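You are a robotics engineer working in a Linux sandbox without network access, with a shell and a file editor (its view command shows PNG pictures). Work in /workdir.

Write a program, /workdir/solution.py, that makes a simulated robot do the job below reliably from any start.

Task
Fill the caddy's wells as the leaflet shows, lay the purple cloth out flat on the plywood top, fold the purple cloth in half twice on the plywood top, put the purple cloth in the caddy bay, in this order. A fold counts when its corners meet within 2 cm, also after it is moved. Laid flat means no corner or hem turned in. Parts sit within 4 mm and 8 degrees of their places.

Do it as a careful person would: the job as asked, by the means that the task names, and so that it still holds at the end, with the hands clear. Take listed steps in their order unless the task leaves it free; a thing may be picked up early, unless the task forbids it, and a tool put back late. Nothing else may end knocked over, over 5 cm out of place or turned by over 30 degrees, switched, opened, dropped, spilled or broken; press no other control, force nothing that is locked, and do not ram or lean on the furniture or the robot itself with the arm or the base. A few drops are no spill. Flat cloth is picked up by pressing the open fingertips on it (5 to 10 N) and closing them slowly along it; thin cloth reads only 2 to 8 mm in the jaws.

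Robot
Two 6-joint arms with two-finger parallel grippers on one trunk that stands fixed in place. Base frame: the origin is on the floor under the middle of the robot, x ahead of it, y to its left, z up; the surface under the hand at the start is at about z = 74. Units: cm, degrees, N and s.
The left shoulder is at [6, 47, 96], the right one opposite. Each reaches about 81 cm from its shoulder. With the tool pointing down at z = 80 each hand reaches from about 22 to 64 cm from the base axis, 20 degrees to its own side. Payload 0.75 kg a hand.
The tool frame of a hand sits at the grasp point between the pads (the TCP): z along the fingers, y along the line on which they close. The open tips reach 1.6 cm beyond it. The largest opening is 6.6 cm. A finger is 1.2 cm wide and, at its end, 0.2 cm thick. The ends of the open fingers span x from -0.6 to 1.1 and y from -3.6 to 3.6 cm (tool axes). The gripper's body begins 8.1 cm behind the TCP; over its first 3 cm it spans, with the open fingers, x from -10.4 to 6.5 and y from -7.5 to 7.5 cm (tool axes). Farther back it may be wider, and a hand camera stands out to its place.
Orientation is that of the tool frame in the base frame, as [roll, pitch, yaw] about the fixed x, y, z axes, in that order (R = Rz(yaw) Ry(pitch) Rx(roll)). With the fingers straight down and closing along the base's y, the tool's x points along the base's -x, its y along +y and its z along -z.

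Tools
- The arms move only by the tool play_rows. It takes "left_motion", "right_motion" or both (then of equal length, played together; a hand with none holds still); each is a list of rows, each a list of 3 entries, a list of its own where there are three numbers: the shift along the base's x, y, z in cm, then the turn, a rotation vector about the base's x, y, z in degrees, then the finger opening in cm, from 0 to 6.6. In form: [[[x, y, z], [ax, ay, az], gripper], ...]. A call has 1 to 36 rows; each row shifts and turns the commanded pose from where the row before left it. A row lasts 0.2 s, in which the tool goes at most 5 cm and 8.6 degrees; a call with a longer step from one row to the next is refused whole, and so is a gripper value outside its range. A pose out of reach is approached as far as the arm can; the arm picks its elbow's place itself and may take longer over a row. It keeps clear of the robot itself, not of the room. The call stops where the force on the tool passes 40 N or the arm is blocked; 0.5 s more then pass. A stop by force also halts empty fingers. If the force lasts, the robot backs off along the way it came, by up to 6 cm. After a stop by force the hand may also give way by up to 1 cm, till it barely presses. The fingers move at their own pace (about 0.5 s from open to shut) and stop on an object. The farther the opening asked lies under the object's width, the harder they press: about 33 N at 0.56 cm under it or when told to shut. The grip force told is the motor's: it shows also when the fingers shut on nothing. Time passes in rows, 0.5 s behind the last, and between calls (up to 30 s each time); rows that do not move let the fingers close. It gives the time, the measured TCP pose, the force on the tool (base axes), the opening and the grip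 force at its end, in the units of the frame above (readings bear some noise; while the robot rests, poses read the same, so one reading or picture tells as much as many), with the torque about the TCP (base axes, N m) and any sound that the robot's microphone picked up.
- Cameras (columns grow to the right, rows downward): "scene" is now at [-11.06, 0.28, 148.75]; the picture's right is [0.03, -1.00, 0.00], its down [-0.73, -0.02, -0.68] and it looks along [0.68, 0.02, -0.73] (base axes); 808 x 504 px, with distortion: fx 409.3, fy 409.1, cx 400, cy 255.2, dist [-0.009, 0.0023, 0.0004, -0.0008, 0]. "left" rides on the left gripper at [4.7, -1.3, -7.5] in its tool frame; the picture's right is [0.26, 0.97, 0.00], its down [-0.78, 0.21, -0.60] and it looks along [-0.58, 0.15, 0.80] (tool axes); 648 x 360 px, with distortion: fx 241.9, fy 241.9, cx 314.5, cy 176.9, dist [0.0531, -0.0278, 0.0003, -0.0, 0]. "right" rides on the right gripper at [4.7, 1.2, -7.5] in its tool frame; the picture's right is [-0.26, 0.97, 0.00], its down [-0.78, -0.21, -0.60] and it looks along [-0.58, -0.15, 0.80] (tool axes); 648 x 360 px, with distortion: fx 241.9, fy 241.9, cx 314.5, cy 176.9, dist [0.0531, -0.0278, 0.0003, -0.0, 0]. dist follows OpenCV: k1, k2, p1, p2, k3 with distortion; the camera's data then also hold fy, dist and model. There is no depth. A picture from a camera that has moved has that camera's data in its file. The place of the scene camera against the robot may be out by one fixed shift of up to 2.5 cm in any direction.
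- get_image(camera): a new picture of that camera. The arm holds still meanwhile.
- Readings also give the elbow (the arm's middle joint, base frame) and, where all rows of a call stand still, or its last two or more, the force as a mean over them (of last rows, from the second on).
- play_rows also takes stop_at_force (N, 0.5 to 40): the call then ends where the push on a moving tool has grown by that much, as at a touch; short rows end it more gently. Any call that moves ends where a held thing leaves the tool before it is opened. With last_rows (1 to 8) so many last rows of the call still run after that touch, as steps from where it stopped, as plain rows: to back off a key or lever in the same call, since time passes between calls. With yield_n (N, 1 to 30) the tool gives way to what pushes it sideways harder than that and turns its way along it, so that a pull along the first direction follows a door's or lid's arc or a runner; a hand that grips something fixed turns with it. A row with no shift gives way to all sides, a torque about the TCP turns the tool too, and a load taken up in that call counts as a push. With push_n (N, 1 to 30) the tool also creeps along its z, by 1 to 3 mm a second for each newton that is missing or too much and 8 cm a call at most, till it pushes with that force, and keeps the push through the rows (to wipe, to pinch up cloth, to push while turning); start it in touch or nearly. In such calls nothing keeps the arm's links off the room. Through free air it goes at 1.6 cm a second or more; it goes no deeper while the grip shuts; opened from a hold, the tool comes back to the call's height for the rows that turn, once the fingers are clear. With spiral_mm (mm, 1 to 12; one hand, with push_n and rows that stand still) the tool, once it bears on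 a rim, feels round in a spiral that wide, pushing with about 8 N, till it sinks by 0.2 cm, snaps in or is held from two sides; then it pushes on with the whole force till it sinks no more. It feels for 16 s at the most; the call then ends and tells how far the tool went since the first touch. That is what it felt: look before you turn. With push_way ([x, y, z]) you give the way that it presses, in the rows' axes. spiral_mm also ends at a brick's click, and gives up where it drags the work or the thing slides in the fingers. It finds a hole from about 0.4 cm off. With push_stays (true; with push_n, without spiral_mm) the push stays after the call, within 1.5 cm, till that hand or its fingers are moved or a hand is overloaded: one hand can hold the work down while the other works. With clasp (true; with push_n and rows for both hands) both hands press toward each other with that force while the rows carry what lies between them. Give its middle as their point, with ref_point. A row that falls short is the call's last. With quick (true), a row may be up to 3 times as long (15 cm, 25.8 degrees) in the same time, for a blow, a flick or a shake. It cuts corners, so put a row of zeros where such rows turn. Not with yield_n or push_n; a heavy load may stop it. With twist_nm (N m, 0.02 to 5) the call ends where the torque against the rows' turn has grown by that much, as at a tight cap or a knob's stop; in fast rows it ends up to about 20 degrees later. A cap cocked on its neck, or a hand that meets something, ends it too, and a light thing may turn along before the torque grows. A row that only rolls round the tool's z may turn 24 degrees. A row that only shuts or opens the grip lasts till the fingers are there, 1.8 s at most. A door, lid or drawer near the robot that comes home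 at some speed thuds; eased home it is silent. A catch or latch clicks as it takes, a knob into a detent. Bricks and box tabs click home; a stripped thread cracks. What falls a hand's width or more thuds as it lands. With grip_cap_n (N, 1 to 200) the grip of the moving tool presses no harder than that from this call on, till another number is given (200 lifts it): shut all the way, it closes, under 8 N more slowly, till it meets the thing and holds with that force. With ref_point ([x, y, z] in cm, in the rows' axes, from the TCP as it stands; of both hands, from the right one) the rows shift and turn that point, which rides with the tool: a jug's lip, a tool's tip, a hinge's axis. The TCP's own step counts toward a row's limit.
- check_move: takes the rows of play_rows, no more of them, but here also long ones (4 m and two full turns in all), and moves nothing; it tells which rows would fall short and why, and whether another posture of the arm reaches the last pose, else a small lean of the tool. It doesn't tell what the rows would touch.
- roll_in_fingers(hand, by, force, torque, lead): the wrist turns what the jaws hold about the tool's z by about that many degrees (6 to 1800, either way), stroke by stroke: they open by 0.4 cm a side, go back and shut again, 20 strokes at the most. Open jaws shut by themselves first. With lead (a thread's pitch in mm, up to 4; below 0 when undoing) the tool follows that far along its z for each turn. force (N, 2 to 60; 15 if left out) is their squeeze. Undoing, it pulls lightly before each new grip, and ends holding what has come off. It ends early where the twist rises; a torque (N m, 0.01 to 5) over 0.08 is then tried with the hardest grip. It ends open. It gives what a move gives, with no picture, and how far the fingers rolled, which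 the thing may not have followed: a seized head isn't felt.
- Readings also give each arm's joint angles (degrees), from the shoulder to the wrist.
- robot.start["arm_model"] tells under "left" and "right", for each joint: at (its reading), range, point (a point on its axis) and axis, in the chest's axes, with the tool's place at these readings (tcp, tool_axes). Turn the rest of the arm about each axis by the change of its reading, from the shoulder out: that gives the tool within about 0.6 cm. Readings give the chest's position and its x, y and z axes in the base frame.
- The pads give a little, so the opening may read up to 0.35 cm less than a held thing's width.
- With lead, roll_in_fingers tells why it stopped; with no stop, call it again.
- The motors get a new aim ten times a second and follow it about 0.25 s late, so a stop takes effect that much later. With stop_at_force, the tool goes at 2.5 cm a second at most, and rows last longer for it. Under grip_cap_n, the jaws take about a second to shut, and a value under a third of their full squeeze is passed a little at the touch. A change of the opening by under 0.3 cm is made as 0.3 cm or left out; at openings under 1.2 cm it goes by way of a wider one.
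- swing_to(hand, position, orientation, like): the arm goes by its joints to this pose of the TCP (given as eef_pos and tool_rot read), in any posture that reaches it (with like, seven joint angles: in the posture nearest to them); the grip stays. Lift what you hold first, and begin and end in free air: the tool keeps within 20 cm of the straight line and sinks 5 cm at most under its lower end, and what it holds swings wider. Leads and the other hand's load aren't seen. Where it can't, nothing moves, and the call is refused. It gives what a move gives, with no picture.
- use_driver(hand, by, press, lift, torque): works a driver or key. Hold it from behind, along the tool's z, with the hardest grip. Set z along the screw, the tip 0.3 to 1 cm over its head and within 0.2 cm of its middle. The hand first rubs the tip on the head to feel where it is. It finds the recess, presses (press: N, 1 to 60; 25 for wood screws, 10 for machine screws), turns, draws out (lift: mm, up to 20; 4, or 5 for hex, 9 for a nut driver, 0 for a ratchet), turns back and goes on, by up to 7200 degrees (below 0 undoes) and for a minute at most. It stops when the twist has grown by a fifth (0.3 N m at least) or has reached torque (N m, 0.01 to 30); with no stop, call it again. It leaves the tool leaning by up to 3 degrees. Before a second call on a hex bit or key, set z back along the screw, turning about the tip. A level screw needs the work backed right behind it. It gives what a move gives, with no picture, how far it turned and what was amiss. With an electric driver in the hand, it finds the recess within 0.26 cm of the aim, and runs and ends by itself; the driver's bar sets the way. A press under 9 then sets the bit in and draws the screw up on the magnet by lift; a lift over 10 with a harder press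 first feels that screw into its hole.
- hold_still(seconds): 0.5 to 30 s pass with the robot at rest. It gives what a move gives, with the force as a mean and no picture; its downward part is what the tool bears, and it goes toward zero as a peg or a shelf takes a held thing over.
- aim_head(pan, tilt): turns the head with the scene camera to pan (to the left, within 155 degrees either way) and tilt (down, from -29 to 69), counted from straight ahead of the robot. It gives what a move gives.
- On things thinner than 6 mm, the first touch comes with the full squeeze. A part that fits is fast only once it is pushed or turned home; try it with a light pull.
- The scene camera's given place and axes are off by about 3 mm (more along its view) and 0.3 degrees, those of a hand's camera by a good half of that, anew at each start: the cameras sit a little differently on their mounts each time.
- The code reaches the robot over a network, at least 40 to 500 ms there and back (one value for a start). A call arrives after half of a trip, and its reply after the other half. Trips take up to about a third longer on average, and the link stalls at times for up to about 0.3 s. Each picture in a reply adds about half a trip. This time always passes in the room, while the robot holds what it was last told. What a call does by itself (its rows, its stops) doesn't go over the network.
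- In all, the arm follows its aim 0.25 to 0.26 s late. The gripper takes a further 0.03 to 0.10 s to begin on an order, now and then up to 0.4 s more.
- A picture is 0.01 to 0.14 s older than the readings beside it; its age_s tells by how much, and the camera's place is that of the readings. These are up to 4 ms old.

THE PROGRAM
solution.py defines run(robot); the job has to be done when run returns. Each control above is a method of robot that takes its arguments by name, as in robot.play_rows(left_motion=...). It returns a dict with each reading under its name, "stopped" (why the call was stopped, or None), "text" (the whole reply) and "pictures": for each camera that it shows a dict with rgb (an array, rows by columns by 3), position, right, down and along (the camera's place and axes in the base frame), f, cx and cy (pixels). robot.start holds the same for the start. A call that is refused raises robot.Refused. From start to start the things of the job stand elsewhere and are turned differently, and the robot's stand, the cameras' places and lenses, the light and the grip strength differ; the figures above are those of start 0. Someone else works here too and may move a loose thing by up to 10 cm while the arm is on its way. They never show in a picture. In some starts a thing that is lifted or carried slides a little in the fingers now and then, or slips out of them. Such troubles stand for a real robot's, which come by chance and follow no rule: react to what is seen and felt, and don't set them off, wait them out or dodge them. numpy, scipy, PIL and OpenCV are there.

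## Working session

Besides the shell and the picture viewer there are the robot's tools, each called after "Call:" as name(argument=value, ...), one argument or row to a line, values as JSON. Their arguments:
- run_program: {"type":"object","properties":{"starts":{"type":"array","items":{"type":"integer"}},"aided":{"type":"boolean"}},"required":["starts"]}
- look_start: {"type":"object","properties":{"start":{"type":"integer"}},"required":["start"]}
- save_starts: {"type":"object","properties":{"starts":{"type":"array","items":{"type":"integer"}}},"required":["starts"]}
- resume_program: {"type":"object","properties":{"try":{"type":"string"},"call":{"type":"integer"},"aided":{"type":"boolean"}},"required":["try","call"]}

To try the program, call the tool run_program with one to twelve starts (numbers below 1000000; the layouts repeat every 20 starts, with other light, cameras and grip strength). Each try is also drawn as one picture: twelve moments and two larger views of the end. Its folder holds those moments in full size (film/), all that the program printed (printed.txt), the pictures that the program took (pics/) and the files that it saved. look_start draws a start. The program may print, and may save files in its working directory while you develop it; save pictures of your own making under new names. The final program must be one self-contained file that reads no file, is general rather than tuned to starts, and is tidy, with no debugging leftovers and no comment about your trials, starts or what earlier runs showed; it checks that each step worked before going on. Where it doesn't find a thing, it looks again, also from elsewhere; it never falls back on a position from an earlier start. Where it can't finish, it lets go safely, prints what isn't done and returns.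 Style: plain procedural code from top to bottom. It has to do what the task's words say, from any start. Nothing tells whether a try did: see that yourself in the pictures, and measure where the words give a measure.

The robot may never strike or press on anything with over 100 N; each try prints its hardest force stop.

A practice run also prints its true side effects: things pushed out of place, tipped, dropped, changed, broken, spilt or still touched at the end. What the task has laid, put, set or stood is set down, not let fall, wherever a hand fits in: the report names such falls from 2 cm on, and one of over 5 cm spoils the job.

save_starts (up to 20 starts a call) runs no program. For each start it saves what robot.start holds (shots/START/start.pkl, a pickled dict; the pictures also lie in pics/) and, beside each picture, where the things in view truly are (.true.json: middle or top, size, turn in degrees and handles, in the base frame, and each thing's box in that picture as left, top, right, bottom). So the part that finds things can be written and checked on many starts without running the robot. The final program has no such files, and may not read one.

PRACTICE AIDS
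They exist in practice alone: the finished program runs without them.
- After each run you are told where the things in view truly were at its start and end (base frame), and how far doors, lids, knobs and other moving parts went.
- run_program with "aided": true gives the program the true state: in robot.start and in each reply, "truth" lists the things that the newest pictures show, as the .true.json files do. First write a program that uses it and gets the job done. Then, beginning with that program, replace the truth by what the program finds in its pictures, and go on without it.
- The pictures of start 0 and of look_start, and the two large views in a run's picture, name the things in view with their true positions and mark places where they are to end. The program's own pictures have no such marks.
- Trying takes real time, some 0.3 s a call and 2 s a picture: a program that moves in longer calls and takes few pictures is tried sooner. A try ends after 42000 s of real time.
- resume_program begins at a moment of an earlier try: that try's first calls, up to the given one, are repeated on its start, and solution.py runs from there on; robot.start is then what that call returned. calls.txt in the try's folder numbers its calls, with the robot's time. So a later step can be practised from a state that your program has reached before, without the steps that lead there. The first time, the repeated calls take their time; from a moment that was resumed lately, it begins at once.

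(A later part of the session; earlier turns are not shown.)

```bash
cd /workdir && cat src/partsee.py; cat rv.py; cat kv.py; cat jobs.py
```

```text
# -------------------------------------------------------- seeing the parts

SEARCH_ORDER = ("blue", "red", "teal", "green", "orange", "tin", "white")
SEARCH_CELL, SEARCH_LAYERS = 0.5, np.arange(0.5, 11.2, 1.0)


def part_symmetry(name):
    """The least turn about its axis that leaves the part's shape as it is; 0 for a round one."""
    size = PARTS[name][0][0]
    return 0 if len(size) == 1 else 90 if size[0] == size[1] else 180


def resting_poses(name, lying):
    """The ways a part can stand or lie: the offset of its foot from the spot under its middle, and its turn."""
    size, length = PARTS[name][0][0], PARTS[name][-1][2]
    if not lying:
        return [(np.zeros(3), rot_z(yaw)) for yaw in range(0, max(part_symmetry(name), 1), 15)]
    rolls = [(0, size[0]), (90, size[-1])][:1 + (part_symmetry(name) == 180)]
    return [(at_height(-direction(yaw) * length / 2, thickness / 2), rot_z(yaw) @ rot_y(90) @ rot_z(roll))
            for roll, thickness in rolls for yaw in range(0, 360 if len(PARTS[name]) > 1 else 180, 15)]


def own_colour(name):
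    return np.arange(PURPLE + 1 + len(HUES)) == COLOUR.get(name, PALE)


def class_merits(name, piece):
    """How much a pixel of each class speaks for this piece of the part."""
    merits = np.full(PURPLE + 1 + len(HUES), 0.4, np.float32)
    merits[[WOOD, PURPLE]] = 0.15 if name in ("green", "orange") else 0.0, 0.0
    if name == "white" or (piece == 1 and name != "blue"):
        merits[[DARK, GREY, PALE]] = 0.3, 0.9 if name == "tin" else 0.7, 1.0
    else:
        merits[[DARK, GREY, PALE, COLOUR[name]]] = 0.75 if name in ("blue", "teal") else 0.4, 0.7, 0.7, 1.0
    return merits


def search_view(job, cam):
    """The picture's colour classes, with the greys and whites of the caddy, the leaflet and the room left out."""
    classes = colour_classes(cam)
    rows, cols = classes.shape
    points = on_plane(cam, lattice(np.arange(1.5, rows, 4), np.arange(1.5, cols, 4))[:, ::-1], job["table"])
    off = inside_top(job, points) < 0
    for share in (0.0, 0.08, 0.16, 0.24):
        off |= leaflet_distance(job, points + share * (cam["pos"] - points)) < 0.5
    off = cv2.resize(off.reshape(len(np.arange(1.5, rows, 4)), -1) * np.uint8(1), (cols, rows), interpolation=cv2.INTER_NEAREST)
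    classes[(off > 0) & np.isin(classes, (DARK, GREY, PALE))] = UNSEEN
    classes[caddy_mask(job, cam) & np.isin(classes, (DARK, GREY))] = WOOD
    return classes


def class_volumes(job, cams, views, xs, ys):
    """The class that each picture shows at each point over this part of the top; -1 where the point is not in it."""
    points = lattice(job["table"] + SEARCH_LAYERS, xs, ys)[:, [1, 2, 0]]
    volumes = []
    for cam, classes in zip(cams, views):
        pixels = project(cam, points)
        seen = visible(cam, pixels) & ((points - cam["pos"]) @ cam["axes"][2] > 3)
        u, v = np.where(seen[:, None], pixels, 0).round().astype(int).T
        volumes.append(np.where(seen, classes[v, u].astype(int), -1))
    return np.reshape(volumes, (len(cams), len(SEARCH_LAYERS), len(xs), len(ys)))


def merit_field(volumes, merits, unknown):
    return ((np.r_[merits, 0][volumes].sum(0) + 0.3 * unknown) / (np.sum(volumes >= 0, 0) + 0.3)).astype(np.float32)


def mean_within(field, solid):
    """The field's mean inside a solid, for each place of the solid on the top."""
    return sum(cv2.matchTemplate(layer, kernel, cv2.TM_CCORR) for layer, kernel in zip(field, solid) if kernel.any()) / solid.sum()


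def best_resting_pose(job, name, cams, views, near, lying):
    """Where, within 4 cm of near, the part's pieces cover their colours best in all views: score, foot and turn."""
    span = np.arange(-6, 6.1, SEARCH_CELL) if lying else np.arange(-3, 3.1, SEARCH_CELL)
    xs, ys = near[:2, None] + np.arange(-4 + span[0], 4.1 + span[-1], SEARCH_CELL)
    volumes = class_volumes(job, cams, views, xs, ys)
    fields = [merit_field(volumes, class_merits(name, k), 0.4) for k in range(len(PARTS[name]))]
    own = merit_field(volumes, own_colour(name), 0)
    voxels = lattice(SEARCH_LAYERS, span, span)[:, [1, 2, 0]].reshape(len(SEARCH_LAYERS), len(span), len(span), 3)
    best = (-np.inf,)
    for offset, rot in resting_poses(name, lying):
        solids = [np.clip(0.5 - piece_distance(piece, (voxels - offset) @ rot) / SEARCH_CELL, 0, 1).astype(np.float32)
                  for piece in PARTS[name]]
        score = np.average([mean_within(*pair) for pair in zip(fields, solids)], 0, (3, 1)[:len(solids)])
        score += 0.3 * np.minimum(mean_within(own, solids[0]) / (0.08 if name == "tin" else 0.16), 1)
        i, j = ndimage.center_of_mass(largest_patch(score > score.max() - 0.01))
        if score.max() > best[0]:
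            best = (float(score.max()), at_height(near[:2] - 4 + SEARCH_CELL * np.array([i, j]), job["table"]) + offset, rot)
    return best


def likely_spots(job, name, volumes, xs, ys):
    """The spots over which most of the part's own colour is seen, with their share of the best one's."""
    field = merit_field(volumes, own_colour(name), 0) ** 2
    evidence = cv2.GaussianBlur(field[SEARCH_LAYERS < max(5, PARTS[name][0][2])].mean(0), (0, 0), 1.5)
    spots = lattice(xs, ys, [job["table"] + 1])
    evidence *= ((inside_top(job, spots) > -2) & (clearance(job, spots, name) > -2)).reshape(evidence.shape)
    peaks = np.argwhere((evidence == ndimage.maximum_filter(evidence, 7)) & (evidence > max(0.3 * evidence.max(), 2e-4)))
    return sorted(((evidence[i, j] / evidence.max(), (xs[i], ys[j])) for i, j in peaks), reverse=True)[:3]


def ground_at(job, pos):
    in_bay = bay_distance(caddy_local(job, at_height(pos, job["table"] + 1.0))) < 0
    return job["table"] + BAY_FLOOR * in_bay


def colour_shares(classes, cam, name, pos, rot):
    """How much of the part's visible outline is filled with its own colour, and how much with anything but wood."""
    mask = np.zeros_like(classes)
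    blot_part(mask, cam, name, pos, rot)
    classes = classes[(cv2.erode(mask, np.ones((3, 3))) > 0) & (classes != UNSEEN)]
    if len(classes) < 25:
        return 0.0, 0.0
    return float(np.mean(np.isin(classes, COLOUR.get(name, (GREY, PALE))))), float(np.mean(classes != WOOD))


def coarse_shift(cam, classes, name, pos, rot, doubt, turnable):
    """The shift on the top and the turn, within doubt, at which the part's outline meets the most edges."""
    image = np.dstack([np.log(cv2.GaussianBlur(cam["rgb"].astype(np.float32), (0, 0), 1.0) + 15),
                       cv2.GaussianBlur((classes == WOOD) * np.float32(1), (0, 0), 1.0)])
    steps = np.linspace(-doubt, doubt, 2 * int(doubt / 0.16) + 1)
    shifts = lattice(steps, steps, [0])
    middle = pos + rot[:, 2] * PARTS[name][-1][2] / 2
    best = (-np.inf, np.zeros(6))
    for turn in np.arange(-3, 4) * min(10.0, 7 * doubt) if turnable else (0,):
        edges = part_outline(name, middle + rot_z(turn) @ (pos - middle), rot_z(turn) @ rot, cam["pos"], 0.35)
        normals = edge_pixels(cam, edges)[1]
        pixels = project(cam, edges[:, :3] + shifts[:, None])
        step = sample(image, pixels + 2 * normals) - sample(image, pixels - 2 * normals)
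        merit = np.minimum(np.linalg.norm(step[..., :3], axis=2) / 0.4, 1) + step[..., 3]
        score = np.mean(np.where(visible(cam, pixels), merit, 0.4), 1)
        if score.max() > best[0]:
            best = (score.max(), np.r_[shifts[np.argmax(score)], 0, 0, turn])
    return best[1]


def behind_others(job, cam, name, pos):
    """The camera with the parts that stand nearer to it than pos marked as hiding what is behind them."""
    hidden = cam["hidden"].copy() if "hidden" in cam else np.zeros(cam["rgb"].shape[:2], np.uint8)
    for other, (other_pos, other_rot) in part_poses(job, name).items():
        if np.linalg.norm((other_pos - cam["pos"])[:2]) < np.linalg.norm((pos - cam["pos"])[:2]):
            blot_part(hidden, cam, other, other_pos, other_rot, 2)
    return dict(cam, hidden=hidden)


def refine_part(job, cam, name, pos, rot, doubt):
    """The pose of a resting part, thought to be within doubt cm of the given one; None if the picture doesn't bear it out.

    A low view doesn't tell how a standing part is turned."""
    cam = behind_others(job, cam, name, pos)
    length, lying = PARTS[name][-1][2], rot[2, 2] < 0.5
    ground = ground_at(job, pos + rot[:, 2] * length / 2)
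    classes = colour_classes(cam)
    turnable = lying or (part_symmetry(name) > 0 and unit(cam["pos"] - pos - PARTS[name][0][2] * UP)[2] > 0.47)
    spread = [doubt, doubt, 0.15, 0.3, 0.3, 20 if turnable else 1e-3]
    fits = []
    for rolled in (rot, rot @ rot_z(90))[:1 + (lying and part_symmetry(name) == 180)]:
        foot = at_height(pos, ground - min(np.min(piece_corners(piece) @ rolled[2]) for piece in PARTS[name]))
        fits.append(fit_part(cam, name, foot, rolled, spread, (4, 3, 2, 2), length / 2,
                             coarse_shift(cam, classes, name, foot, rolled, doubt, turnable)))
    pos, rot, count, share = max(fits, key=lambda fit: fit[3])
    own, filled = colour_shares(classes, cam, name, pos, rot)
    note("refine", name, pos, heading(rot[:, 0]), [fit[2:] for fit in fits], own, filled)
    coloured = own > 0.55 if name == "white" else own > 0.04 or (share > 0.7 and name in ("tin", "orange"))
    return (pos, rot) if count >= 25 and share > 0.48 and filled > 0.55 and coloured else None


def search_parts(job, cams, names):
    """Find these parts anew, anywhere on the top, from several pictures at once."""
    xs, ys = (np.arange(low, high, 1.0) for low, high in zip(job["top"].min(0) - 2, job["top"].max(0) + 2))
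    views = [search_view(job, cam) for cam in cams]
    for name in names:
        job["loose"].pop(name, None)
        job["seated"].discard(name)
    for name in [name for name in SEARCH_ORDER if name in names]:
        for cam, classes in zip(cams, views):
            known = np.zeros_like(classes)
            for other, pose in part_poses(job).items():
                blot_part(known, cam, other, *pose, 1)
            classes[(known > 0) & np.isin(classes, (DARK, GREY, PALE))] = UNSEEN
        best = (0.72, None)
        for share, spot in likely_spots(job, name, class_volumes(job, cams, views, xs, ys), xs, ys):
            for lying in (False, True):
                score, *pose = best_resting_pose(job, name, cams, views, np.array(spot), lying)
                note("search", name, share, lying, score, pose[0])
                best = max(best, (score + 0.15 * share - 0.06 * lying, tuple(pose)), key=lambda found: found[0])
        if best[1]:
            job["loose"][name] = best[1]
# rv.py cols scale RUNDIR:rec[@x0,y0,x1,y1] ... : raw pictures of given records
from dev0 import *
cols,sc=int(sys.argv[1]),float(sys.argv[2]);out=[];C={}
for a in sys.argv[3:]:
    a,*crop=a.split('@');d,ii=a.split(':')
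    R=C.setdefault(d,None) or recs('runs/'+d,False);C[d]=R
    for i in ii.split(','):
        for c,p in R[int(i)]['reply']['pictures'].items():
            im=getrgb(p)['rgb']
            if crop: x0,y0,x1,y1=map(int,crop[0].split(','));im=im[y0:y1,x0:x1]
            im=cv2.resize(im,None,fx=sc,fy=sc,interpolation=cv2.INTER_CUBIC);im=np.clip(im*(170/max(np.percentile(im.mean(2),90),1)),0,255).astype(np.uint8)
            cv2.putText(im,'%s/%s %s'%(d[9:],i,c),(3,12),0,.45,(255,255,0),1);out.append(im)
grid(out,cols)
# kv.py cols size RUNDIR[:a-b]... : every look of lay_flat with the move that followed and true corners
from t36 import *
import re,ast
def looks(d):
    job,R=mkjob2(d);L=open('runs/'+d+'/log.txt').read().split('\n');out=[]
    sh=None
    for k,l in enumerate(L):
        m=re.match(r'\[(\d+) (\d+) \d+\] (SEE|FOLD1|FOLD2|BAY)',l)
        if not m: continue
        i=int(m[1]);r=R[i];plan=None;tip=None
        for l2 in L[k+1:]:
            if ' SEE ' in l2: break
            if ' plan ' in l2: plan=eval(l2[l2.index('[['):])
            if ' gathered ' in l2 and tip is None: tip=eval(l2[l2.index('[('):])[0][0]
        out.append((i,r,plan,tip))
    return job,R,out
def mkjob2(d):
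    R=recs('runs/'+d,False)
    r=[r for r in R if r['name']=='get_image' and 'scene' in r['reply']['pictures']][0]
    for p in R[0]['reply']['pictures'].values(): getrgb(p)
    rob=types.SimpleNamespace(start=R[0]['reply'],aim_head=lambda **k:R[0]['reply'],get_image=lambda camera:(getrgb(r['reply']['pictures']['scene']),r['reply'])[1])
    job=new_job(rob);assert find_caddy(job);job['seated']=set(PARTS)
    T={t['name']:t for x in R[:6] for t in x['reply'].get('truth',[])}
    job['shift']=job['caddy']['pos']-at_height(T['care kit caddy']['centre'],74) if 'care kit caddy' in T else job['caddy']['pos']-at_height(np.add(T['caddy bay']['top'][:2],[6.4,0]),74) if 'caddy bay' in T else np.zeros(3)
    return job,R
def ktile(job,r,plan,tip,label,size,half=23):
    cam=moved(camera_of(getrgb(r['reply']['pictures']['scene'])),job['scene_error']);o=outline_of(cam,74.2)
    c=(o.max(0)+o.min(0))/2;cell=2*half/size
    im=top_view(cam,cam['rgb'],(c[0]-half,c[0]+half-cell/2),(c[1]-half,c[1]+half-cell/2),74.3,cell)[0][::-1,::-1].copy()
    m=purple_mask(cam)>0;g=np.percentile(cam['rgb'][m].mean(1),90)
    im=np.clip(im*(150/g),0,255).astype(np.uint8)
    px=lambda p:(int(round(size-1-(p[1]-c[1]+half)/cell)),int(round(size-1-(p[0]-c[0]+half)/cell)));pc=lambda z:px((z.real,z.imag))
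    t=cloth_of(r)
    if t:
        for j,p in enumerate(np.array(t['own_corners'])+job['shift']): cv2.putText(im,'ABCD'[j],tuple(np.add(px(p),(-3,4)).tolist()),0,.35,(0,200,0) if p[2]<74.35 else (255,0,0),1)
    if plan:
        cl=cloth_model(job,o,False);cv2.polylines(im,[np.array([px(p) for p in box_corners(*cl['square'],(30,30))])],True,(0,160,160),1)
        e=plan[0];cv2.circle(im,pc(e[0]),3,(255,0,0),1);cv2.line(im,pc(e[0]),pc(e[1]),(255,0,0),1)
    if tip: cv2.circle(im,px(tip),4,(255,255,0),1)
    cv2.putText(im,'%s %.2f'%(label,t['lies_open'] if t else 0),(3,12),0,.42,(0,0,0),1)
    return im
if __name__=='__main__':
    cols,size=int(sys.argv[1]),int(sys.argv[2]);out=[]
    for a in sys.argv[3:]:
        d,*s=a.split(':');job,R,L=looks(d)
        if s: x,y=s[0].split('-');L=L[int(x):int(y)]
        out+=[ktile(job,r,p,t,'%s/%d'%(d.split('start')[1],i),size) for i,r,p,t in L]
    grid(out,cols)
# cached calibrated jobs of runs; look(d, rec) -> job with a fake robot that returns that record
from dev0 import *
import os,re,ast,jobat
def job_of(d):
    f='/workdir/tmp/job_%s.pkl'%d
    if not os.path.exists(f):
        L=open('/workdir/runs/%s/log.txt'%d).read().split('\n')
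        n=[int(l[1:].split()[0]) for l in L if '] SEE' in l][0]
        job,truth,call=jobat.job_at(d,n-1);pickle.dump(job,open(f,'wb'))
    return pickle.load(open(f,'rb'))
class Fake:
    def __init__(s,r): s.r=r
    def get_image(s,camera):
        getrgb(s.r['reply']['pictures'][camera]);return s.r['reply']
def at(job,R,i):
    for k in range(i,0,-1):
        if 'left_eef_pos' in R[k]['reply']: take_readings(job,R[k]['reply']);break
    job['robot']=Fake(R[i]);return job
def arr(l): return np.array(ast.literal_eval(re.search(r'\[\[.*\]\]',l).group(0)))
def logof(d): return open('/workdir/runs/%s/log.txt'%d).read().split('\n')
def recno(l): return int(l[1:].split()[0])
```

```bash
cd /workdir && for s in 62 61 72 64 66; do echo "== $s"; grep -E "FLAT|GAPS|hem |comb|STRIP|tuck|SPOT" runs/036_start$s/log.txt | cut -c1-230; done
```

```text
== 62
[260 519 1645] comb [21.84, 15.39] 41.0 12.14
[263 524 1656] FLAPS comb 0 left tip [25.5, 18.6, 81.2] hold 0.0 A[15.6, -21.1, 0.0] B[36.6, -0.2, 0.0] C[16.0, 20.7, 0.2] D[-4.4, 0.3, 1.3] top 75.4
[267 530 1681] FLAPS comb 1 left tip [23.5, 16.7, 74.8] hold 6.6 A[18.4, -20.9, 0.0] B[39.4, -0.1, 0.0] C[18.7, 20.8, 0.1] D[-1.2, 0.5, 1.1] top 75.2
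[270 532 1691] FLAPS comb 2 left tip [23.0, 16.8, 82.5] hold 6.6 A[18.7, -21.4, 0.0] B[39.7, -0.6, 0.0] C[19.0, 20.3, 0.2] D[-1.2, -0.0, 1.1] top 75.2
[272 538 1700] tuck -135.04 [23.83, 15.28] 1.42 goal [46.0, 69.06]
[278 553 1745] tuck -162.46 [37.01, 31.12] 1.56 goal [46.0, 69.06]
[284 568 1789] tuck 165.75 [41.92, 54.02] 1.52 goal [46.0, 69.06]
[290 584 1840] tuck 128.61 [31.61, 56.69] 1.42 goal [46.0, 69.06]
[296 598 1884] tuck 100.82 [43.74, 70.77] 0.95 goal [46.0, 69.06]
[328 673 2163] FLAT (array([34.84113741, 28.35128023]), np.float64(1.0))
[328 673 2163] GAPS flat [29.3, 29.1, 29.4, 29.7, 41.7, 41.4] [[19.9, 42.3, 74.1], [20.5, 13.0, 74.1], [50.2, 13.6, 74.3], [49.3, 42.7, 75.3]] top 75.3
[330 680 2177] hem right -14.78 15.15 [-15.05, -14.86] width 29.93
[332 685 2186] hem left -15.0 14.87 [14.9, 14.99] width 29.86
[332 685 2186] SPOT right [35.6, 15.38] to corners [31.18, 15.29, 14.69, 30.57]
[332 685 2186] SPOT left [34.79, 42.09] to corners [14.89, 32.4, 32.38, 14.52]
[348 730 2472] GAPS fold1 [29.6, 29.1, 1.7, 0.2, 29.7, 29.0] [[42.0, 44.1, 74.1], [42.1, 14.5, 74.6], [42.2, 14.4, 74.8], [42.8, 43.5, 75.5]] top 75.5
[350 733 2479] STRIP (array([35.30439938, 29.6049274 ]), np.float64(-1.9471374996087514), array([15.31840094, 30.07852519]))
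[357 752 2581] GAPS shoved [29.6, 29.2, 1.9, 0.2, 29.7, 29.1] [[42.0, 75.6, 73.8], [42.4, 46.0, 74.6], [42.5, 45.9, 74.8], [42.6, 75.1, 75.5]] top 75.5
[377 784 2772] GAPS fold2 [1.1, 2.0, 1.6, 0.2, 1.1, 1.9] [[41.5, 45.8, 74.6], [42.5, 46.3, 74.5], [42.5, 46.2, 74.7], [40.8, 47.2, 74.4]] top 75.9
[384 802 2925] GAPS turned [1.0, 2.1, 1.5, 0.3, 1.0, 1.9] [[41.9, 65.3, 74.8], [41.4, 66.1, 74.5], [41.6, 66.2, 74.7], [40.8, 64.3, 74.4]] top 75.9
[391 819 3112] GAPS turned [0.9, 2.1, 1.6, 0.3, 0.9, 1.9] [[28.1, 69.9, 74.9], [27.4, 69.4, 74.5], [27.3, 69.6, 74.7], [29.2, 68.8, 74.4]] top 75.9
[398 836 3269] GAPS shoved [0.9, 2.1, 1.6, 0.2, 0.9, 2.0] [[28.9, 75.9, 74.4], [28.2, 75.6, 73.9], [28.1, 75.7, 74.0], [29.9, 74.6, 74.3]] top 75.9
[422 876 3623] GAPS bay [0.7, 2.5, 1.8, 0.3, 0.8, 2.3] [[27.2, 6.1, 75.3], [26.7, 6.5, 75.0], [26.7, 6.7, 75.2], [28.4, 4.9, 74.8]] top 76.0
[424 882 3634] GAPS end [0.7, 2.5, 1.8, 0.3, 0.8, 2.3] [[27.2, 6.1, 75.3], [26.7, 6.5, 75.0], [26.7, 6.7, 75.2], [28.4, 4.9, 74.8]] top 76.0
== 61
[323 667 2379] tuck 34.05 [60.12, 27.56] 4.7 goal [55.5, 59.25]
[329 681 2430] tuck 56.17 [58.18, 56.07] 5.04 goal [55.5, 59.25]
[335 696 2469] tuck 74.83 [57.68, 60.69] 5.36 goal [55.5, 59.25]
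[367 771 2805] FLAT (array([47.35710786, 19.18817801]), np.float64(2.0))
[367 771 2805] GAPS flat [27.3, 29.5, 29.1, 28.0, 41.0, 39.5] [[32.4, 33.2, 74.7], [59.7, 32.8, 76.3], [62.2, 5.0, 74.7], [32.7, 4.1, 74.1]] top 76.3
[369 778 2818] hem right -15.12 14.46 [-14.9, -14.79] width 29.57
[371 783 2831] hem left -14.6 14.83 [14.75, 14.76] width 29.42
[371 783 2831] SPOT right [47.83, 6.26] to corners [31.06, 29.13, 14.47, 15.23]
[371 783 2831] SPOT left [47.25, 32.75] to corners [14.81, 12.5, 31.51, 32.07]
[384 820 3164] GAPS fold1 [3.3, 0.7, 29.6, 28.2, 30.1, 27.7] [[45.6, 35.1, 74.1], [44.5, 33.1, 76.5], [45.7, 5.0, 74.6], [45.8, 5.5, 74.1]] top 76.5
[386 824 3176] STRIP (array([39.02188643, 20.14249737]), np.float64(-0.4619864974596286), array([15.2488237 , 30.14219772]))
[393 841 3310] GAPS shoved [3.5, 0.6, 29.5, 28.4, 29.9, 28.0] [[47.9, 66.0, 73.5], [46.7, 64.4, 76.4], [47.7, 36.1, 74.6], [47.8, 36.5, 74.1]] top 76.4
[413 872 3543] GAPS fold2 [4.0, 0.6, 1.5, 3.6, 1.0, 3.5] [[47.7, 35.5, 75.4], [45.2, 38.5, 74.5], [47.7, 35.9, 74.5], [47.9, 36.3, 74.1]] top 75.8
[420 890 3677] GAPS turned [4.1, 0.5, 1.4, 3.7, 1.0, 3.6] [[47.3, 56.7, 75.3], [44.8, 53.6, 74.5], [47.0, 56.6, 74.4], [46.6, 56.7, 74.1]] top 75.7
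[427 905 3814] GAPS turned [4.0, 0.5, 1.3, 3.7, 0.8, 3.6] [[33.2, 60.8, 75.2], [36.3, 58.3, 74.5], [33.4, 60.6, 74.4], [33.3, 60.2, 74.1]] top 75.7
[434 920 3908] GAPS shoved [4.0, 0.5, 1.5, 3.6, 1.1, 3.6] [[34.5, 66.5, 75.1], [37.1, 63.5, 74.6], [34.7, 66.2, 74.1], [34.5, 65.8, 73.8]] top 75.7
[458 954 4127] GAPS bay [3.9, 0.6, 1.3, 4.0, 1.0, 3.7] [[38.7, -3.1, 75.8], [41.3, -5.9, 74.8], [38.8, -2.8, 74.9], [38.8, -3.2, 74.5]] top 76.1
[460 960 4139] GAPS end [3.9, 0.6, 1.3, 4.0, 1.0, 3.7] [[38.7, -3.1, 75.8], [41.3, -5.9, 74.8], [38.8, -2.8, 74.9], [38.8, -3.2, 74.5]] top 76.1
== 72
[288 628 2226] tuck 177.43 [28.29, 11.66] 3.07 goal [50.5, 55.08]
[294 642 2297] tuck 134.28 [37.46, 45.23] 2.34 goal [50.5, 55.08]
[300 656 2349] tuck 105.86 [51.9, 55.86] 2.26 goal [50.5, 55.08]
[326 721 2591] FLAT (array([43.69397568, 14.39335754]), np.float64(1.0))
[326 721 2591] GAPS flat [28.2, 29.5, 28.6, 29.4, 41.9, 40.0] [[28.7, 28.9, 74.1], [56.9, 29.0, 74.1], [58.6, -0.4, 74.1], [29.1, 0.3, 74.3]] top 75.2
[328 728 2606] hem right -14.75 14.87 [-14.52, -14.93] width 29.63
[330 733 2617] hem left -15.4 14.02 [14.49, 14.55] width 29.42
[330 733 2617] SPOT right [44.34, 1.04] to corners [31.9, 30.63, 14.37, 15.22]
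[330 733 2617] SPOT left [43.02, 27.71] to corners [14.34, 13.97, 32.18, 30.76]
[342 769 2859] GAPS fold1 [1.1, 3.7, 26.6, 29.1, 30.2, 25.5] [[42.2, 29.6, 74.1], [42.2, 28.5, 74.3], [39.7, -0.5, 74.1], [39.2, 3.2, 74.1]] top 75.6
[344 774 2876] STRIP (array([34.39538105, 14.68851707]), np.float64(-2.8405662372188822), array([15.07093884, 30.39598533]))
[351 792 3033] GAPS shoved [1.0, 2.3, 28.0, 29.2, 30.2, 27.0] [[43.8, 61.5, 73.7], [43.7, 60.5, 74.0], [42.3, 31.3, 74.1], [42.0, 33.6, 74.1]] top 75.4
[371 821 3272] GAPS fold2 [2.5, 2.2, 3.0, 2.0, 1.2, 1.5] [[43.2, 30.5, 74.9], [41.7, 32.5, 75.3], [42.4, 31.0, 74.2], [42.2, 33.2, 74.1]] top 76.3
[378 839 3460] GAPS turned [2.7, 2.3, 2.9, 2.1, 1.3, 1.5] [[43.3, 51.9, 74.8], [41.7, 49.8, 75.3], [43.2, 50.8, 74.2], [41.0, 50.3, 74.1]] top 75.9
[385 855 3585] GAPS turned [2.8, 2.2, 2.8, 2.3, 1.3, 1.5] [[29.0, 55.3, 74.8], [31.2, 53.7, 75.4], [30.1, 55.3, 74.2], [30.7, 53.2, 74.1]] top 75.8
[392 871 3667] GAPS shoved [2.8, 2.2, 2.9, 2.3, 1.3, 1.4] [[29.8, 61.6, 74.8], [31.8, 59.7, 75.3], [30.9, 61.4, 74.1], [31.2, 59.2, 74.1]] top 75.8
[399 886 3780] GAPS shoved [2.8, 2.1, 2.8, 2.2, 1.3, 1.4] [[29.6, 61.3, 74.7], [31.6, 59.5, 75.3], [30.7, 61.1, 74.1], [31.0, 59.0, 74.1]] top 75.8
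[423 924 4044] GAPS bay [2.2, 2.3, 2.3, 2.5, 1.8, 1.4] [[33.6, -8.8, 75.7], [35.4, -10.0, 75.8], [34.6, -8.0, 74.5], [34.9, -10.3, 74.5]] top 76.3
[425 931 4058] GAPS end [2.2, 2.3, 2.3, 2.5, 1.8, 1.4] [[33.6, -8.8, 75.7], [35.4, -10.0, 75.8], [34.6, -8.0, 74.5], [34.9, -10.3, 74.5]] top 76.3
== 64
[247 433 1397] FLAT (array([41.07334118, 26.43762732]), np.float64(1.0))
[247 433 1397] GAPS flat [29.3, 29.3, 28.9, 29.6, 41.7, 41.1] [[55.7, 41.2, 74.1], [26.4, 41.0, 74.1], [26.5, 11.4, 74.1], [55.8, 12.3, 74.2]] top 74.9
[249 440 1417] hem right -15.06 14.38 [-15.11, -14.8] width 29.45
[251 445 1432] hem left -14.8 14.92 [14.9, 14.76] width 29.72
[251 445 1432] SPOT right [41.31, 13.46] to corners [31.28, 31.33, 14.93, 14.55]
[251 445 1432] SPOT left [41.15, 40.07] to corners [14.61, 14.76, 32.17, 31.39]
[264 479 1644] GAPS fold1 [0.7, 0.6, 29.5, 29.8, 29.7, 29.6] [[42.7, 42.3, 74.1], [42.0, 42.4, 74.1], [41.8, 12.6, 74.4], [42.3, 12.8, 74.2]] top 75.7
[266 482 1650] STRIP (array([35.41675942, 27.63701469]), np.float64(-0.027227934945614984), array([15.38384541, 29.97288783]))
[273 499 1724] GAPS shoved [0.7, 0.5, 29.1, 29.3, 29.3, 29.2] [[43.1, 73.0, 73.1], [42.4, 73.1, 73.0], [41.9, 43.8, 74.4], [42.4, 43.9, 74.2]] top 75.5
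[293 526 1847] GAPS fold2 [0.7, 0.5, 1.3, 1.2, 1.2, 1.5] [[42.4, 43.1, 75.3], [41.7, 43.3, 75.3], [42.0, 43.5, 74.2], [42.5, 43.7, 74.1]] top 76.8
[300 543 1941] GAPS turned [0.7, 0.6, 1.3, 1.0, 1.2, 1.5] [[42.1, 63.9, 75.3], [41.9, 63.2, 75.2], [41.8, 63.5, 74.2], [41.6, 64.1, 74.1]] top 76.5
[307 558 2029] GAPS turned [0.6, 0.6, 1.2, 1.0, 1.1, 1.3] [[27.5, 68.3, 75.2], [28.1, 68.1, 75.2], [27.9, 68.1, 74.2], [27.4, 67.8, 74.1]] top 76.6
[314 574 2099] GAPS shoved [0.6, 0.7, 1.2, 1.1, 1.2, 1.3] [[28.4, 74.0, 74.9], [28.9, 73.6, 74.9], [28.7, 73.7, 73.8], [28.1, 73.4, 73.9]] top 76.3
[338 607 2398] GAPS bay [0.6, 0.7, 1.3, 1.3, 1.3, 1.4] [[32.7, 4.1, 75.8], [33.0, 3.6, 75.7], [33.1, 4.2, 74.6], [32.4, 4.0, 74.5]] top 77.1
[340 613 2407] GAPS end [0.6, 0.7, 1.3, 1.3, 1.3, 1.4] [[32.7, 4.1, 75.8], [33.0, 3.6, 75.7], [33.1, 4.2, 74.6], [32.4, 4.0, 74.5]] top 77.1
== 66
[365 736 2556] tuck 8.39 [72.43, 39.24] 3.6 goal [50.5, 49.8]
[371 753 2613] tuck 26.87 [71.38, 36.39] 2.48 goal [50.5, 49.8]
[377 768 2674] tuck 64.83 [54.0, 33.95] 2.0 goal [50.5, 49.8]
[383 782 2749] tuck 99.27 [48.48, 48.38] 6.15 goal [50.5, 49.8]
[415 860 3171] FLAT (array([43.47457092, 11.28813148]), np.float64(0.0))
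[415 860 3171] GAPS flat [29.5, 29.3, 29.4, 29.6, 42.1, 41.2] [[28.5, 26.1, 74.3], [58.0, 25.9, 74.1], [58.3, -3.7, 74.1], [29.0, -3.3, 74.1]] top 74.7
[417 866 3188] hem right -14.6 15.04 [-14.61, -14.76] width 29.64
[419 871 3203] hem left -15.08 14.8 [14.84, 14.66] width 29.88
[419 871 3203] SPOT right [44.04, -2.19] to corners [32.27, 31.37, 14.35, 15.07]
[419 871 3203] SPOT left [43.58, 24.84] to corners [15.12, 14.47, 32.12, 31.7]
[433 910 3559] GAPS fold1 [0.6, 0.5, 29.5, 29.6, 29.9, 29.2] [[41.3, 27.3, 74.1], [41.8, 27.0, 74.1], [42.4, -2.6, 74.2], [42.1, -2.2, 74.1]] top 75.3
[435 914 3568] STRIP (array([35.03664023, 12.30110554]), np.float64(0.8717216074698286), array([15.14589489, 30.12713367]))
[442 933 3660] GAPS shoved [0.7, 0.5, 29.5, 29.5, 29.9, 29.1] [[43.0, 56.6, 73.4], [43.5, 56.2, 73.6], [43.2, 26.7, 74.2], [42.9, 27.1, 74.1]] top 75.2
[462 962 3845] GAPS fold2 [0.6, 0.5, 1.8, 1.3, 1.6, 1.5] [[42.5, 26.1, 75.6], [42.9, 26.5, 75.5], [43.2, 26.6, 74.2], [43.0, 27.0, 74.1]] top 75.9
[469 980 3962] GAPS turned [0.1, 0.4, 1.4, 1.2, 1.3, 1.3] [[43.0, 46.2, 75.4], [43.0, 46.2, 75.3], [42.7, 46.4, 74.2], [42.4, 46.1, 74.1]] top 75.7
[476 997 4075] GAPS turned [0.2, 0.5, 1.3, 1.0, 1.1, 1.2] [[27.8, 50.8, 75.3], [27.8, 50.9, 75.1], [27.6, 50.6, 74.2], [27.9, 50.2, 74.1]] top 75.7
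[483 1013 4168] GAPS shoved [0.2, 0.5, 1.3, 0.9, 0.9, 1.3] [[29.4, 56.5, 75.1], [29.4, 56.7, 75.0], [29.2, 56.3, 74.2], [29.4, 55.9, 74.0]] top 75.7
[507 1048 4372] GAPS bay [0.4, 0.9, 1.4, 0.5, 0.6, 1.4] [[33.5, -10.3, 75.9], [33.7, -10.0, 75.9], [33.6, -9.9, 75.4], [33.7, -10.0, 74.5]] top 75.9
[516 1074 4470] GAPS bay [0.7, 0.5, 1.3, 1.0, 1.3, 1.2] [[33.7, -12.0, 75.7], [33.9, -11.3, 75.7], [33.8, -11.1, 74.7], [34.0, -11.5, 74.5]] top 75.8
[518 1081 4484] GAPS end [0.7, 0.5, 1.3, 1.0, 1.3, 1.2] [[33.7, -12.0, 75.7], [33.9, -11.3, 75.7], [33.8, -11.1, 74.7], [34.0, -11.5, 74.5]] top 75.8
```

```bash
cd /workdir && python3 rv.py 2 1.3 036_start62:329,330,331,332 036_start61:368,369,370,371 036_start72:327,328,329,330 && echo ok
```

```text
ok
```

View /workdir/tmp/a.png

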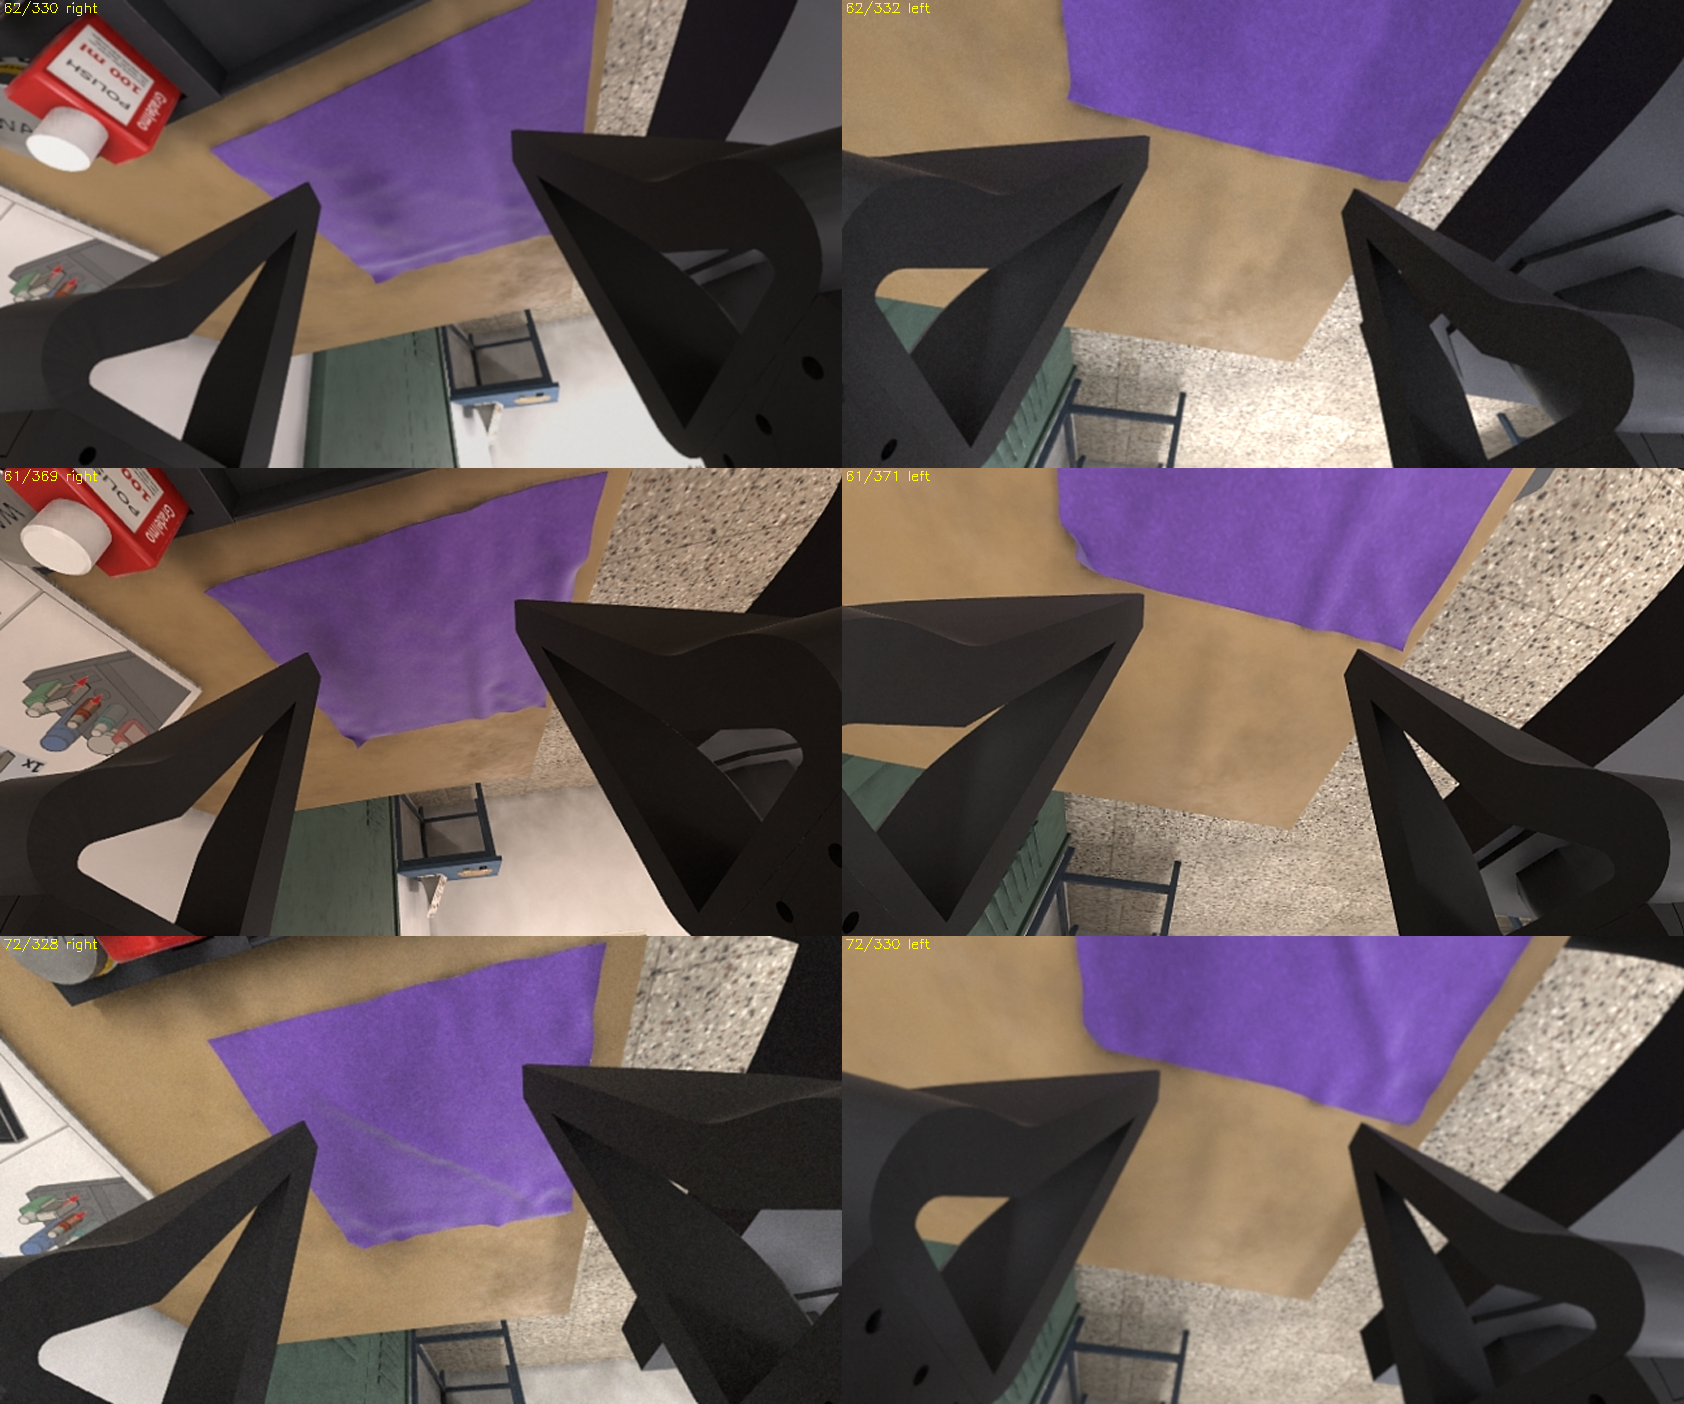

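```bash
cd /workdir && cat > t71.py <<'EOF'
# per run: history of corner defects, pinches, cures
import re,ast,glob,sys,numpy as np
def arr(l): return np.array(ast.literal_eval(re.search(r'\[\[.*?\]\]',l).group(0)))
SQ=np.array([[1,1],[-1,1],[-1,-1],[1,-1]])*14.8
def defects(c):
    best=None
    for S in (SQ,SQ[::-1]):
        for drop in range(4):
            k=[i for i in range(4) if i!=drop]
            a=c[k,:2]-c[k,:2].mean(0);b=S[k]-S[k].mean(0)
            z=np.sum((a@[1,1j])*np.conj(b@[1,1j]));z/=abs(z)
            P=((S-S[k].mean(0))@[1,1j])*z+c[k,:2].mean(0)@[1,1j]
            e=np.abs(P-c[:,:2]@[1,1j])
            if best is None or e[k].sum()<best[0]: best=(e[k].sum(),e)
    return best[1]
if __name__=='__main__':
  for d in sorted(sum([glob.glob('runs/%s_start*'%r) for r in sys.argv[1:]],[])):
    try: L=open(d+'/log.txt').read().split('\n')
    except: continue
    c=None;s='';last=''
    for l in L:
        if ' SEE ' in l and '[[' in l:
            c=arr(l);last=l
        elif ' gathered ' in l and c is not None and l.count('(')==1 and 'FLAPS' not in l:
            g=ast.literal_eval(l[l.index('[('):])[0];dd=np.linalg.norm(c[:,:2]-g[0][:2],axis=1);k=dd.argmin()
            s+=' P%s(%.1f,h%.2f)'%('ABCD'[k],dd[k],g[1])
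        elif ' comb ' in l and 'FLAPS' not in l:
            p=ast.literal_eval(re.search(r'\[[^\[]*\]',l[l.index('comb'):]).group(0));k=np.linalg.norm(c[:,:2]-p,axis=1).argmin();s+=' comb%s[%.1f,%.1f]'%('ABCD'[k],defects(c)[k],c[k,2]-74.1)
        elif 'FLAPS over' in l: s+=' edge'+str(defects(c).round(1).tolist())
        elif 'GAPS flat' in l:
            c=arr(l);e=defects(c);s+='\n    FLAT t=%s '%l.split()[1]+' '.join('%s %.1f/%.1f'%('ABCD'[k],e[k],c[k,2]-74.1) for k in range(4))+'\n   '
        elif 'GAPS fold1' in l:
            g=sorted(ast.literal_eval(re.search(r'fold1 (\[.*?\])',l).group(1)));s+=' F1 %s'%g[:2]
        elif 'GAPS end' in l:
            g=ast.literal_eval(re.search(r'end (\[.*?\])',l).group(1));s+=' END %.1f'%max(g)
    print(d[5:],s)
EOF
python3 t71.py 030 031 036
```

```text
030_start0  PD(2.2,h0.16)
    FLAT t=128 A 0.2/0.0 B 0.3/0.0 C 0.1/0.0 D 1.0/0.1
    F1 [1.5, 2.3]
030_start1  PD(5.2,h0.80) PB(2.9,h0.17) PD(1.9,h0.70) PC(2.8,h0.28) edge[0.2, 7.9, 0.5, 0.4]
    FLAT t=442 A 0.3/0.0 B 1.8/2.1 C 0.5/0.8 D 0.2/0.0
    F1 [2.7, 8.3]
030_start10  PD(2.3,h0.23)
    FLAT t=285 A 0.1/0.1 B 0.3/0.2 C 0.1/0.1 D 0.1/0.0
    F1 [0.4, 0.6]
030_start12  PD(2.8,h0.94) PB(7.4,h0.84) PD(1.7,h0.17)
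    FLAT t=195 A 0.2/0.0 B 0.3/0.0 C 0.2/0.0 D 1.0/0.0
    F1 [1.2, 4.1]
030_start15  PD(1.5,h0.89) PB(2.4,h0.26)
    FLAT t=178 A 0.0/0.0 B 0.0/0.0 C 0.1/0.0 D 0.9/0.5
    F1 [1.0, 2.1]
030_start16  PD(4.5,h0.20) PC(2.7,h0.35) edge[0.0, 12.8, 0.8, 0.8]
    FLAT t=356 A 0.3/0.0 B 0.1/0.0 C 0.2/0.7 D 0.3/0.0
    F1 [2.4, 7.8]
030_start17  PD(3.8,h0.78) PB(2.6,h0.22) PD(2.9,h0.22)
    FLAT t=195 A 0.2/0.5 B 0.2/0.0 C 0.1/0.1 D 0.6/0.0
    F1 [0.4, 0.6]
030_start2  PD(0.7,h0.36) PB(2.6,h0.24) edge[6.5, 1.9, 1.0, 2.8] edge[0.1, 0.1, 0.2, 3.4] edge[0.2, 0.1, 0.1, 3.1] edge[0.2, 0.1, 0.1, 3.0] edge[0.1, 0.1, 0.1, 2.6] edge[0.1, 0.1, 0.1, 2.7]
030_start4  PD(2.8,h0.24) PB(3.2,h0.33) PD(2.9,h0.24)
    FLAT t=345 A 0.1/0.0 B 0.2/0.0 C 0.1/0.0 D 0.6/0.3
    F1 [4.2, 5.2]
030_start6  PD(4.4,h0.32) PB(2.2,h0.23)
    FLAT t=175 A 0.1/0.0 B 0.9/1.5 C 0.2/0.0 D 0.3/0.0
    F1 [0.4, 0.9]
030_start7  PD(3.6,h0.28) PB(3.1,h0.87) PC(2.5,h0.87) PB(0.1,h0.81) PD(5.4,h0.25) PA(7.1,h0.28) PD(6.3,h0.37) PB(2.1,h0.90) PA(3.0,h0.28) PD(3.0,h0.28)
030_start8  PD(3.2,h0.83) PB(2.4,h0.22)
    FLAT t=204 A 0.2/0.0 B 0.1/0.1 C 0.1/0.0 D 0.3/0.0
    F1 [1.6, 4.5]
031_start41  PD(5.5,h0.63) PB(2.8,h0.24)
    FLAT t=150 A 0.5/0.0 B 0.2/0.0 C 0.2/0.0 D 0.1/0.2
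    F1 [24.9, 27.8]
    FLAT t=298 A 0.2/0.0 B 0.1/0.0 C 1.1/0.0 D 0.1/0.2
    F1 [22.8, 28.4]
    FLAT t=390 A 0.1/0.0 B 0.1/0.0 C 1.1/0.0 D 0.1/0.2
    F1 [23.7, 24.1]
    FLAT t=510 A 0.0/0.0 B 0.2/0.0 C 1.1/0.0 D 0.2/0.3
    F1 [24.2, 24.4]
    FLAT t=618 A 0.1/0.0 B 0.5/0.0 C 0.7/0.0 D 0.3/0.2
    F1 [24.6, 25.2] END 39.4
031_start42  PD(0.7,h0.56) PB(2.8,h0.33) PD(1.3,h0.33) edge[1.8, 7.3, 4.6, 3.4] edge[0.2, 2.2, 0.1, 0.3] END 41.9
031_start43  PD(1.4,h0.84) PB(3.0,h0.84) PD(5.6,h0.22) PC(2.4,h0.25) edge[2.4, 4.7, 2.3, 15.7] edge[0.1, 7.8, 0.4, 0.6] END 41.5
031_start45  PD(2.9,h0.86) PA(2.8,h0.28) PD(5.7,h0.38) PC(2.7,h0.24) edge[1.4, 3.4, 2.0, 12.2] edge[0.1, 6.1, 0.3, 0.2]
    FLAT t=519 A 0.2/0.2 B 0.2/0.0 C 0.1/0.5 D 0.6/0.0
    F1 [1.5, 1.7] combB[0.2,0.0] END 2.9
031_start47  PD(3.6,h0.26) PB(5.1,h0.42) PD(1.8,h0.22)
    FLAT t=186 A 0.1/0.0 B 0.7/0.4 C 0.2/0.0 D 0.3/0.1
    F1 [24.8, 25.4] combD[1.3,0.0]
    FLAT t=358 A 0.1/0.1 B 0.8/0.4 C 0.1/0.0 D 0.1/0.0
    F1 [1.2, 1.3] combA[0.1,0.1] PD(12.8,h0.57) PD(9.4,h0.78) PB(9.2,h1.29) PD(6.9,h0.82) PC(8.7,h0.86) PC(3.7,h0.52) PC(7.5,h0.82) PC(4.8,h0.67) END 6.6
031_start49  PD(2.5,h0.18)
    FLAT t=171 A 0.1/0.0 B 0.6/0.0 C 0.2/0.4 D 0.3/0.3
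    F1 [2.0, 2.5] PA(3.0,h0.77)
    FLAT t=299 A 0.2/0.8 B 0.2/0.0 C 0.1/0.4 D 0.4/0.1
    F1 [2.1, 2.9] PA(2.3,h0.22)
    FLAT t=527 A 0.1/0.3 B 0.3/0.0 C 0.1/0.0 D 0.0/0.4
    F1 [2.0, 2.0] combB[0.3,0.0] END 3.8
031_start51  PD(2.8,h0.27) PB(0.5,h0.70) edge[0.1, 5.7, 0.1, 0.2]
    FLAT t=309 A 0.1/0.0 B 0.5/0.0 C 0.1/0.0 D 0.1/0.0
    F1 [0.4, 0.9] combB[0.5,0.0] PA(12.5,h0.83) PD(6.6,h0.67) PC(4.7,h0.78) PD(5.8,h0.72) PC(5.9,h0.78) PC(3.0,h0.45) PD(6.9,h0.34) PC(5.0,h0.83) END 19.3
031_start53  PD(2.4,h0.24)
    FLAT t=261 A 0.3/0.4 B 0.1/0.1 C 0.0/0.0 D 0.2/0.0
    F1 [0.6, 1.1] combB[0.1,0.1] END 1.5
031_start54  PD(2.9,h0.27) PB(2.4,h0.00) PB(3.1,h0.82) PC(3.7,h0.75) PA(3.2,h0.24) combB[3.1,1.6] edge[0.3, 4.1, 0.3, 0.4] combB[3.0,1.7] END 41.1
031_start56  PD(4.4,h0.32) PA(1.0,h0.25) PD(2.9,h0.36) PC(2.0,h1.10) PB(3.8,h0.00) PB(3.3,h0.00) PB(2.5,h0.27) PA(3.2,h0.27)
    FLAT t=342 A 0.6/0.7 B 0.2/0.9 C 0.8/0.6 D 1.2/0.0
    F1 [1.0, 1.3] combD[1.2,0.0] END 2.8
031_start58  PD(2.8,h0.23) PB(3.2,h0.76) PD(2.8,h0.23)
    FLAT t=197 A 0.2/0.0 B 0.8/0.8 C 0.2/0.0 D 0.4/0.1
    F1 [1.8, 1.8] combA[0.2,0.0] END 3.7
031_start59  PD(1.5,h0.31) PB(3.4,h0.39) PD(2.7,h0.27)
    FLAT t=300 A 0.1/0.0 B 0.7/0.1 C 0.1/0.0 D 0.1/0.2
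    F1 [2.2, 2.5] PB(2.7,h0.23) edge[0.2, 8.4, 0.1, 0.1]
    FLAT t=523 A 0.4/0.6 B 1.1/1.0 C 0.7/0.0 D 0.3/0.0
    F1 [0.7, 3.4] combA[0.4,0.6] END 3.7
036_start61  PD(5.7,h0.85) PB(3.1,h0.55) PD(5.4,h0.30) PC(2.1,h0.20) PA(3.2,h0.25) edge[0.2, 7.3, 0.1, 0.2]
    FLAT t=771 A 0.5/0.6 B 2.5/2.2 C 0.4/0.6 D 0.1/0.0
    F1 [0.7, 3.3] END 4.0
036_start62  PD(1.1,h0.37) PB(2.3,h0.24) combD[0.8,1.3] edge[0.1, 0.1, 0.0, 1.0]
    FLAT t=673 A 0.2/0.0 B 0.1/0.0 C 0.0/0.2 D 0.5/1.2
    F1 [0.2, 1.7] END 2.5
036_start64  PD(2.8,h0.26) PB(3.0,h0.26)
    FLAT t=433 A 0.2/0.0 B 0.1/0.0 C 0.0/0.0 D 0.7/0.1
    F1 [0.6, 0.7] END 1.4
036_start66  PD(4.3,h0.99) PB(2.6,h0.26) PA(2.9,h0.26) PB(1.9,h0.20) edge[8.5, 3.6, 2.1, 1.6]
    FLAT t=860 A 0.2/0.2 B 0.1/0.0 C 0.2/0.0 D 0.6/0.0
    F1 [0.5, 0.6] END 1.3
036_start67  END 21.8
036_start72  PD(2.7,h0.31) PB(3.1,h0.20) PB(2.2,h0.75) PD(6.0,h0.88) PB(2.1,h0.19) edge[2.5, 1.1, 0.3, 1.0]
    FLAT t=721 A 0.4/0.0 B 1.6/0.0 C 0.2/0.0 D 0.6/0.2
    F1 [1.1, 3.7] END 2.5
```

```bash
cd /workdir && python3 kv.py 8 225 runs/036_start61:0-4 runs/036_start62:0-4 runs/036_start64:0-4 runs/036_start66:0-4 runs/036_start72:0-4 runs/031_start41:0-4 runs/031_start42:0-4 runs/031_start43:0-4 runs/031_start45:0-4 runs/031_start47:0-4 runs/031_start54:0-4 runs/031_start56:0-4 && echo ok
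```

```text
Traceback (most recent call last):
  File "/workdir/kv.py", line 45, in <module>
    d,*s=a.split(':');job,R,L=looks(d)
                              ~~~~~^^^
  File "/workdir/kv.py", line 5, in looks
    job,R=mkjob2(d);L=open('runs/'+d+'/log.txt').read().split('\n');out=[]
          ~~~~~~^^^
  File "/workdir/kv.py", line 18, in mkjob2
    R=recs('runs/'+d,False)
  File "/workdir/runlib.py", line 4, in recs
    with open(d+'/rec.pkl','rb') as f:
         ~~~~^^^^^^^^^^^^^^^^^^^
FileNotFoundError: [Errno 2] No such file or directory: 'runs/runs/036_start61/rec.pkl'
```

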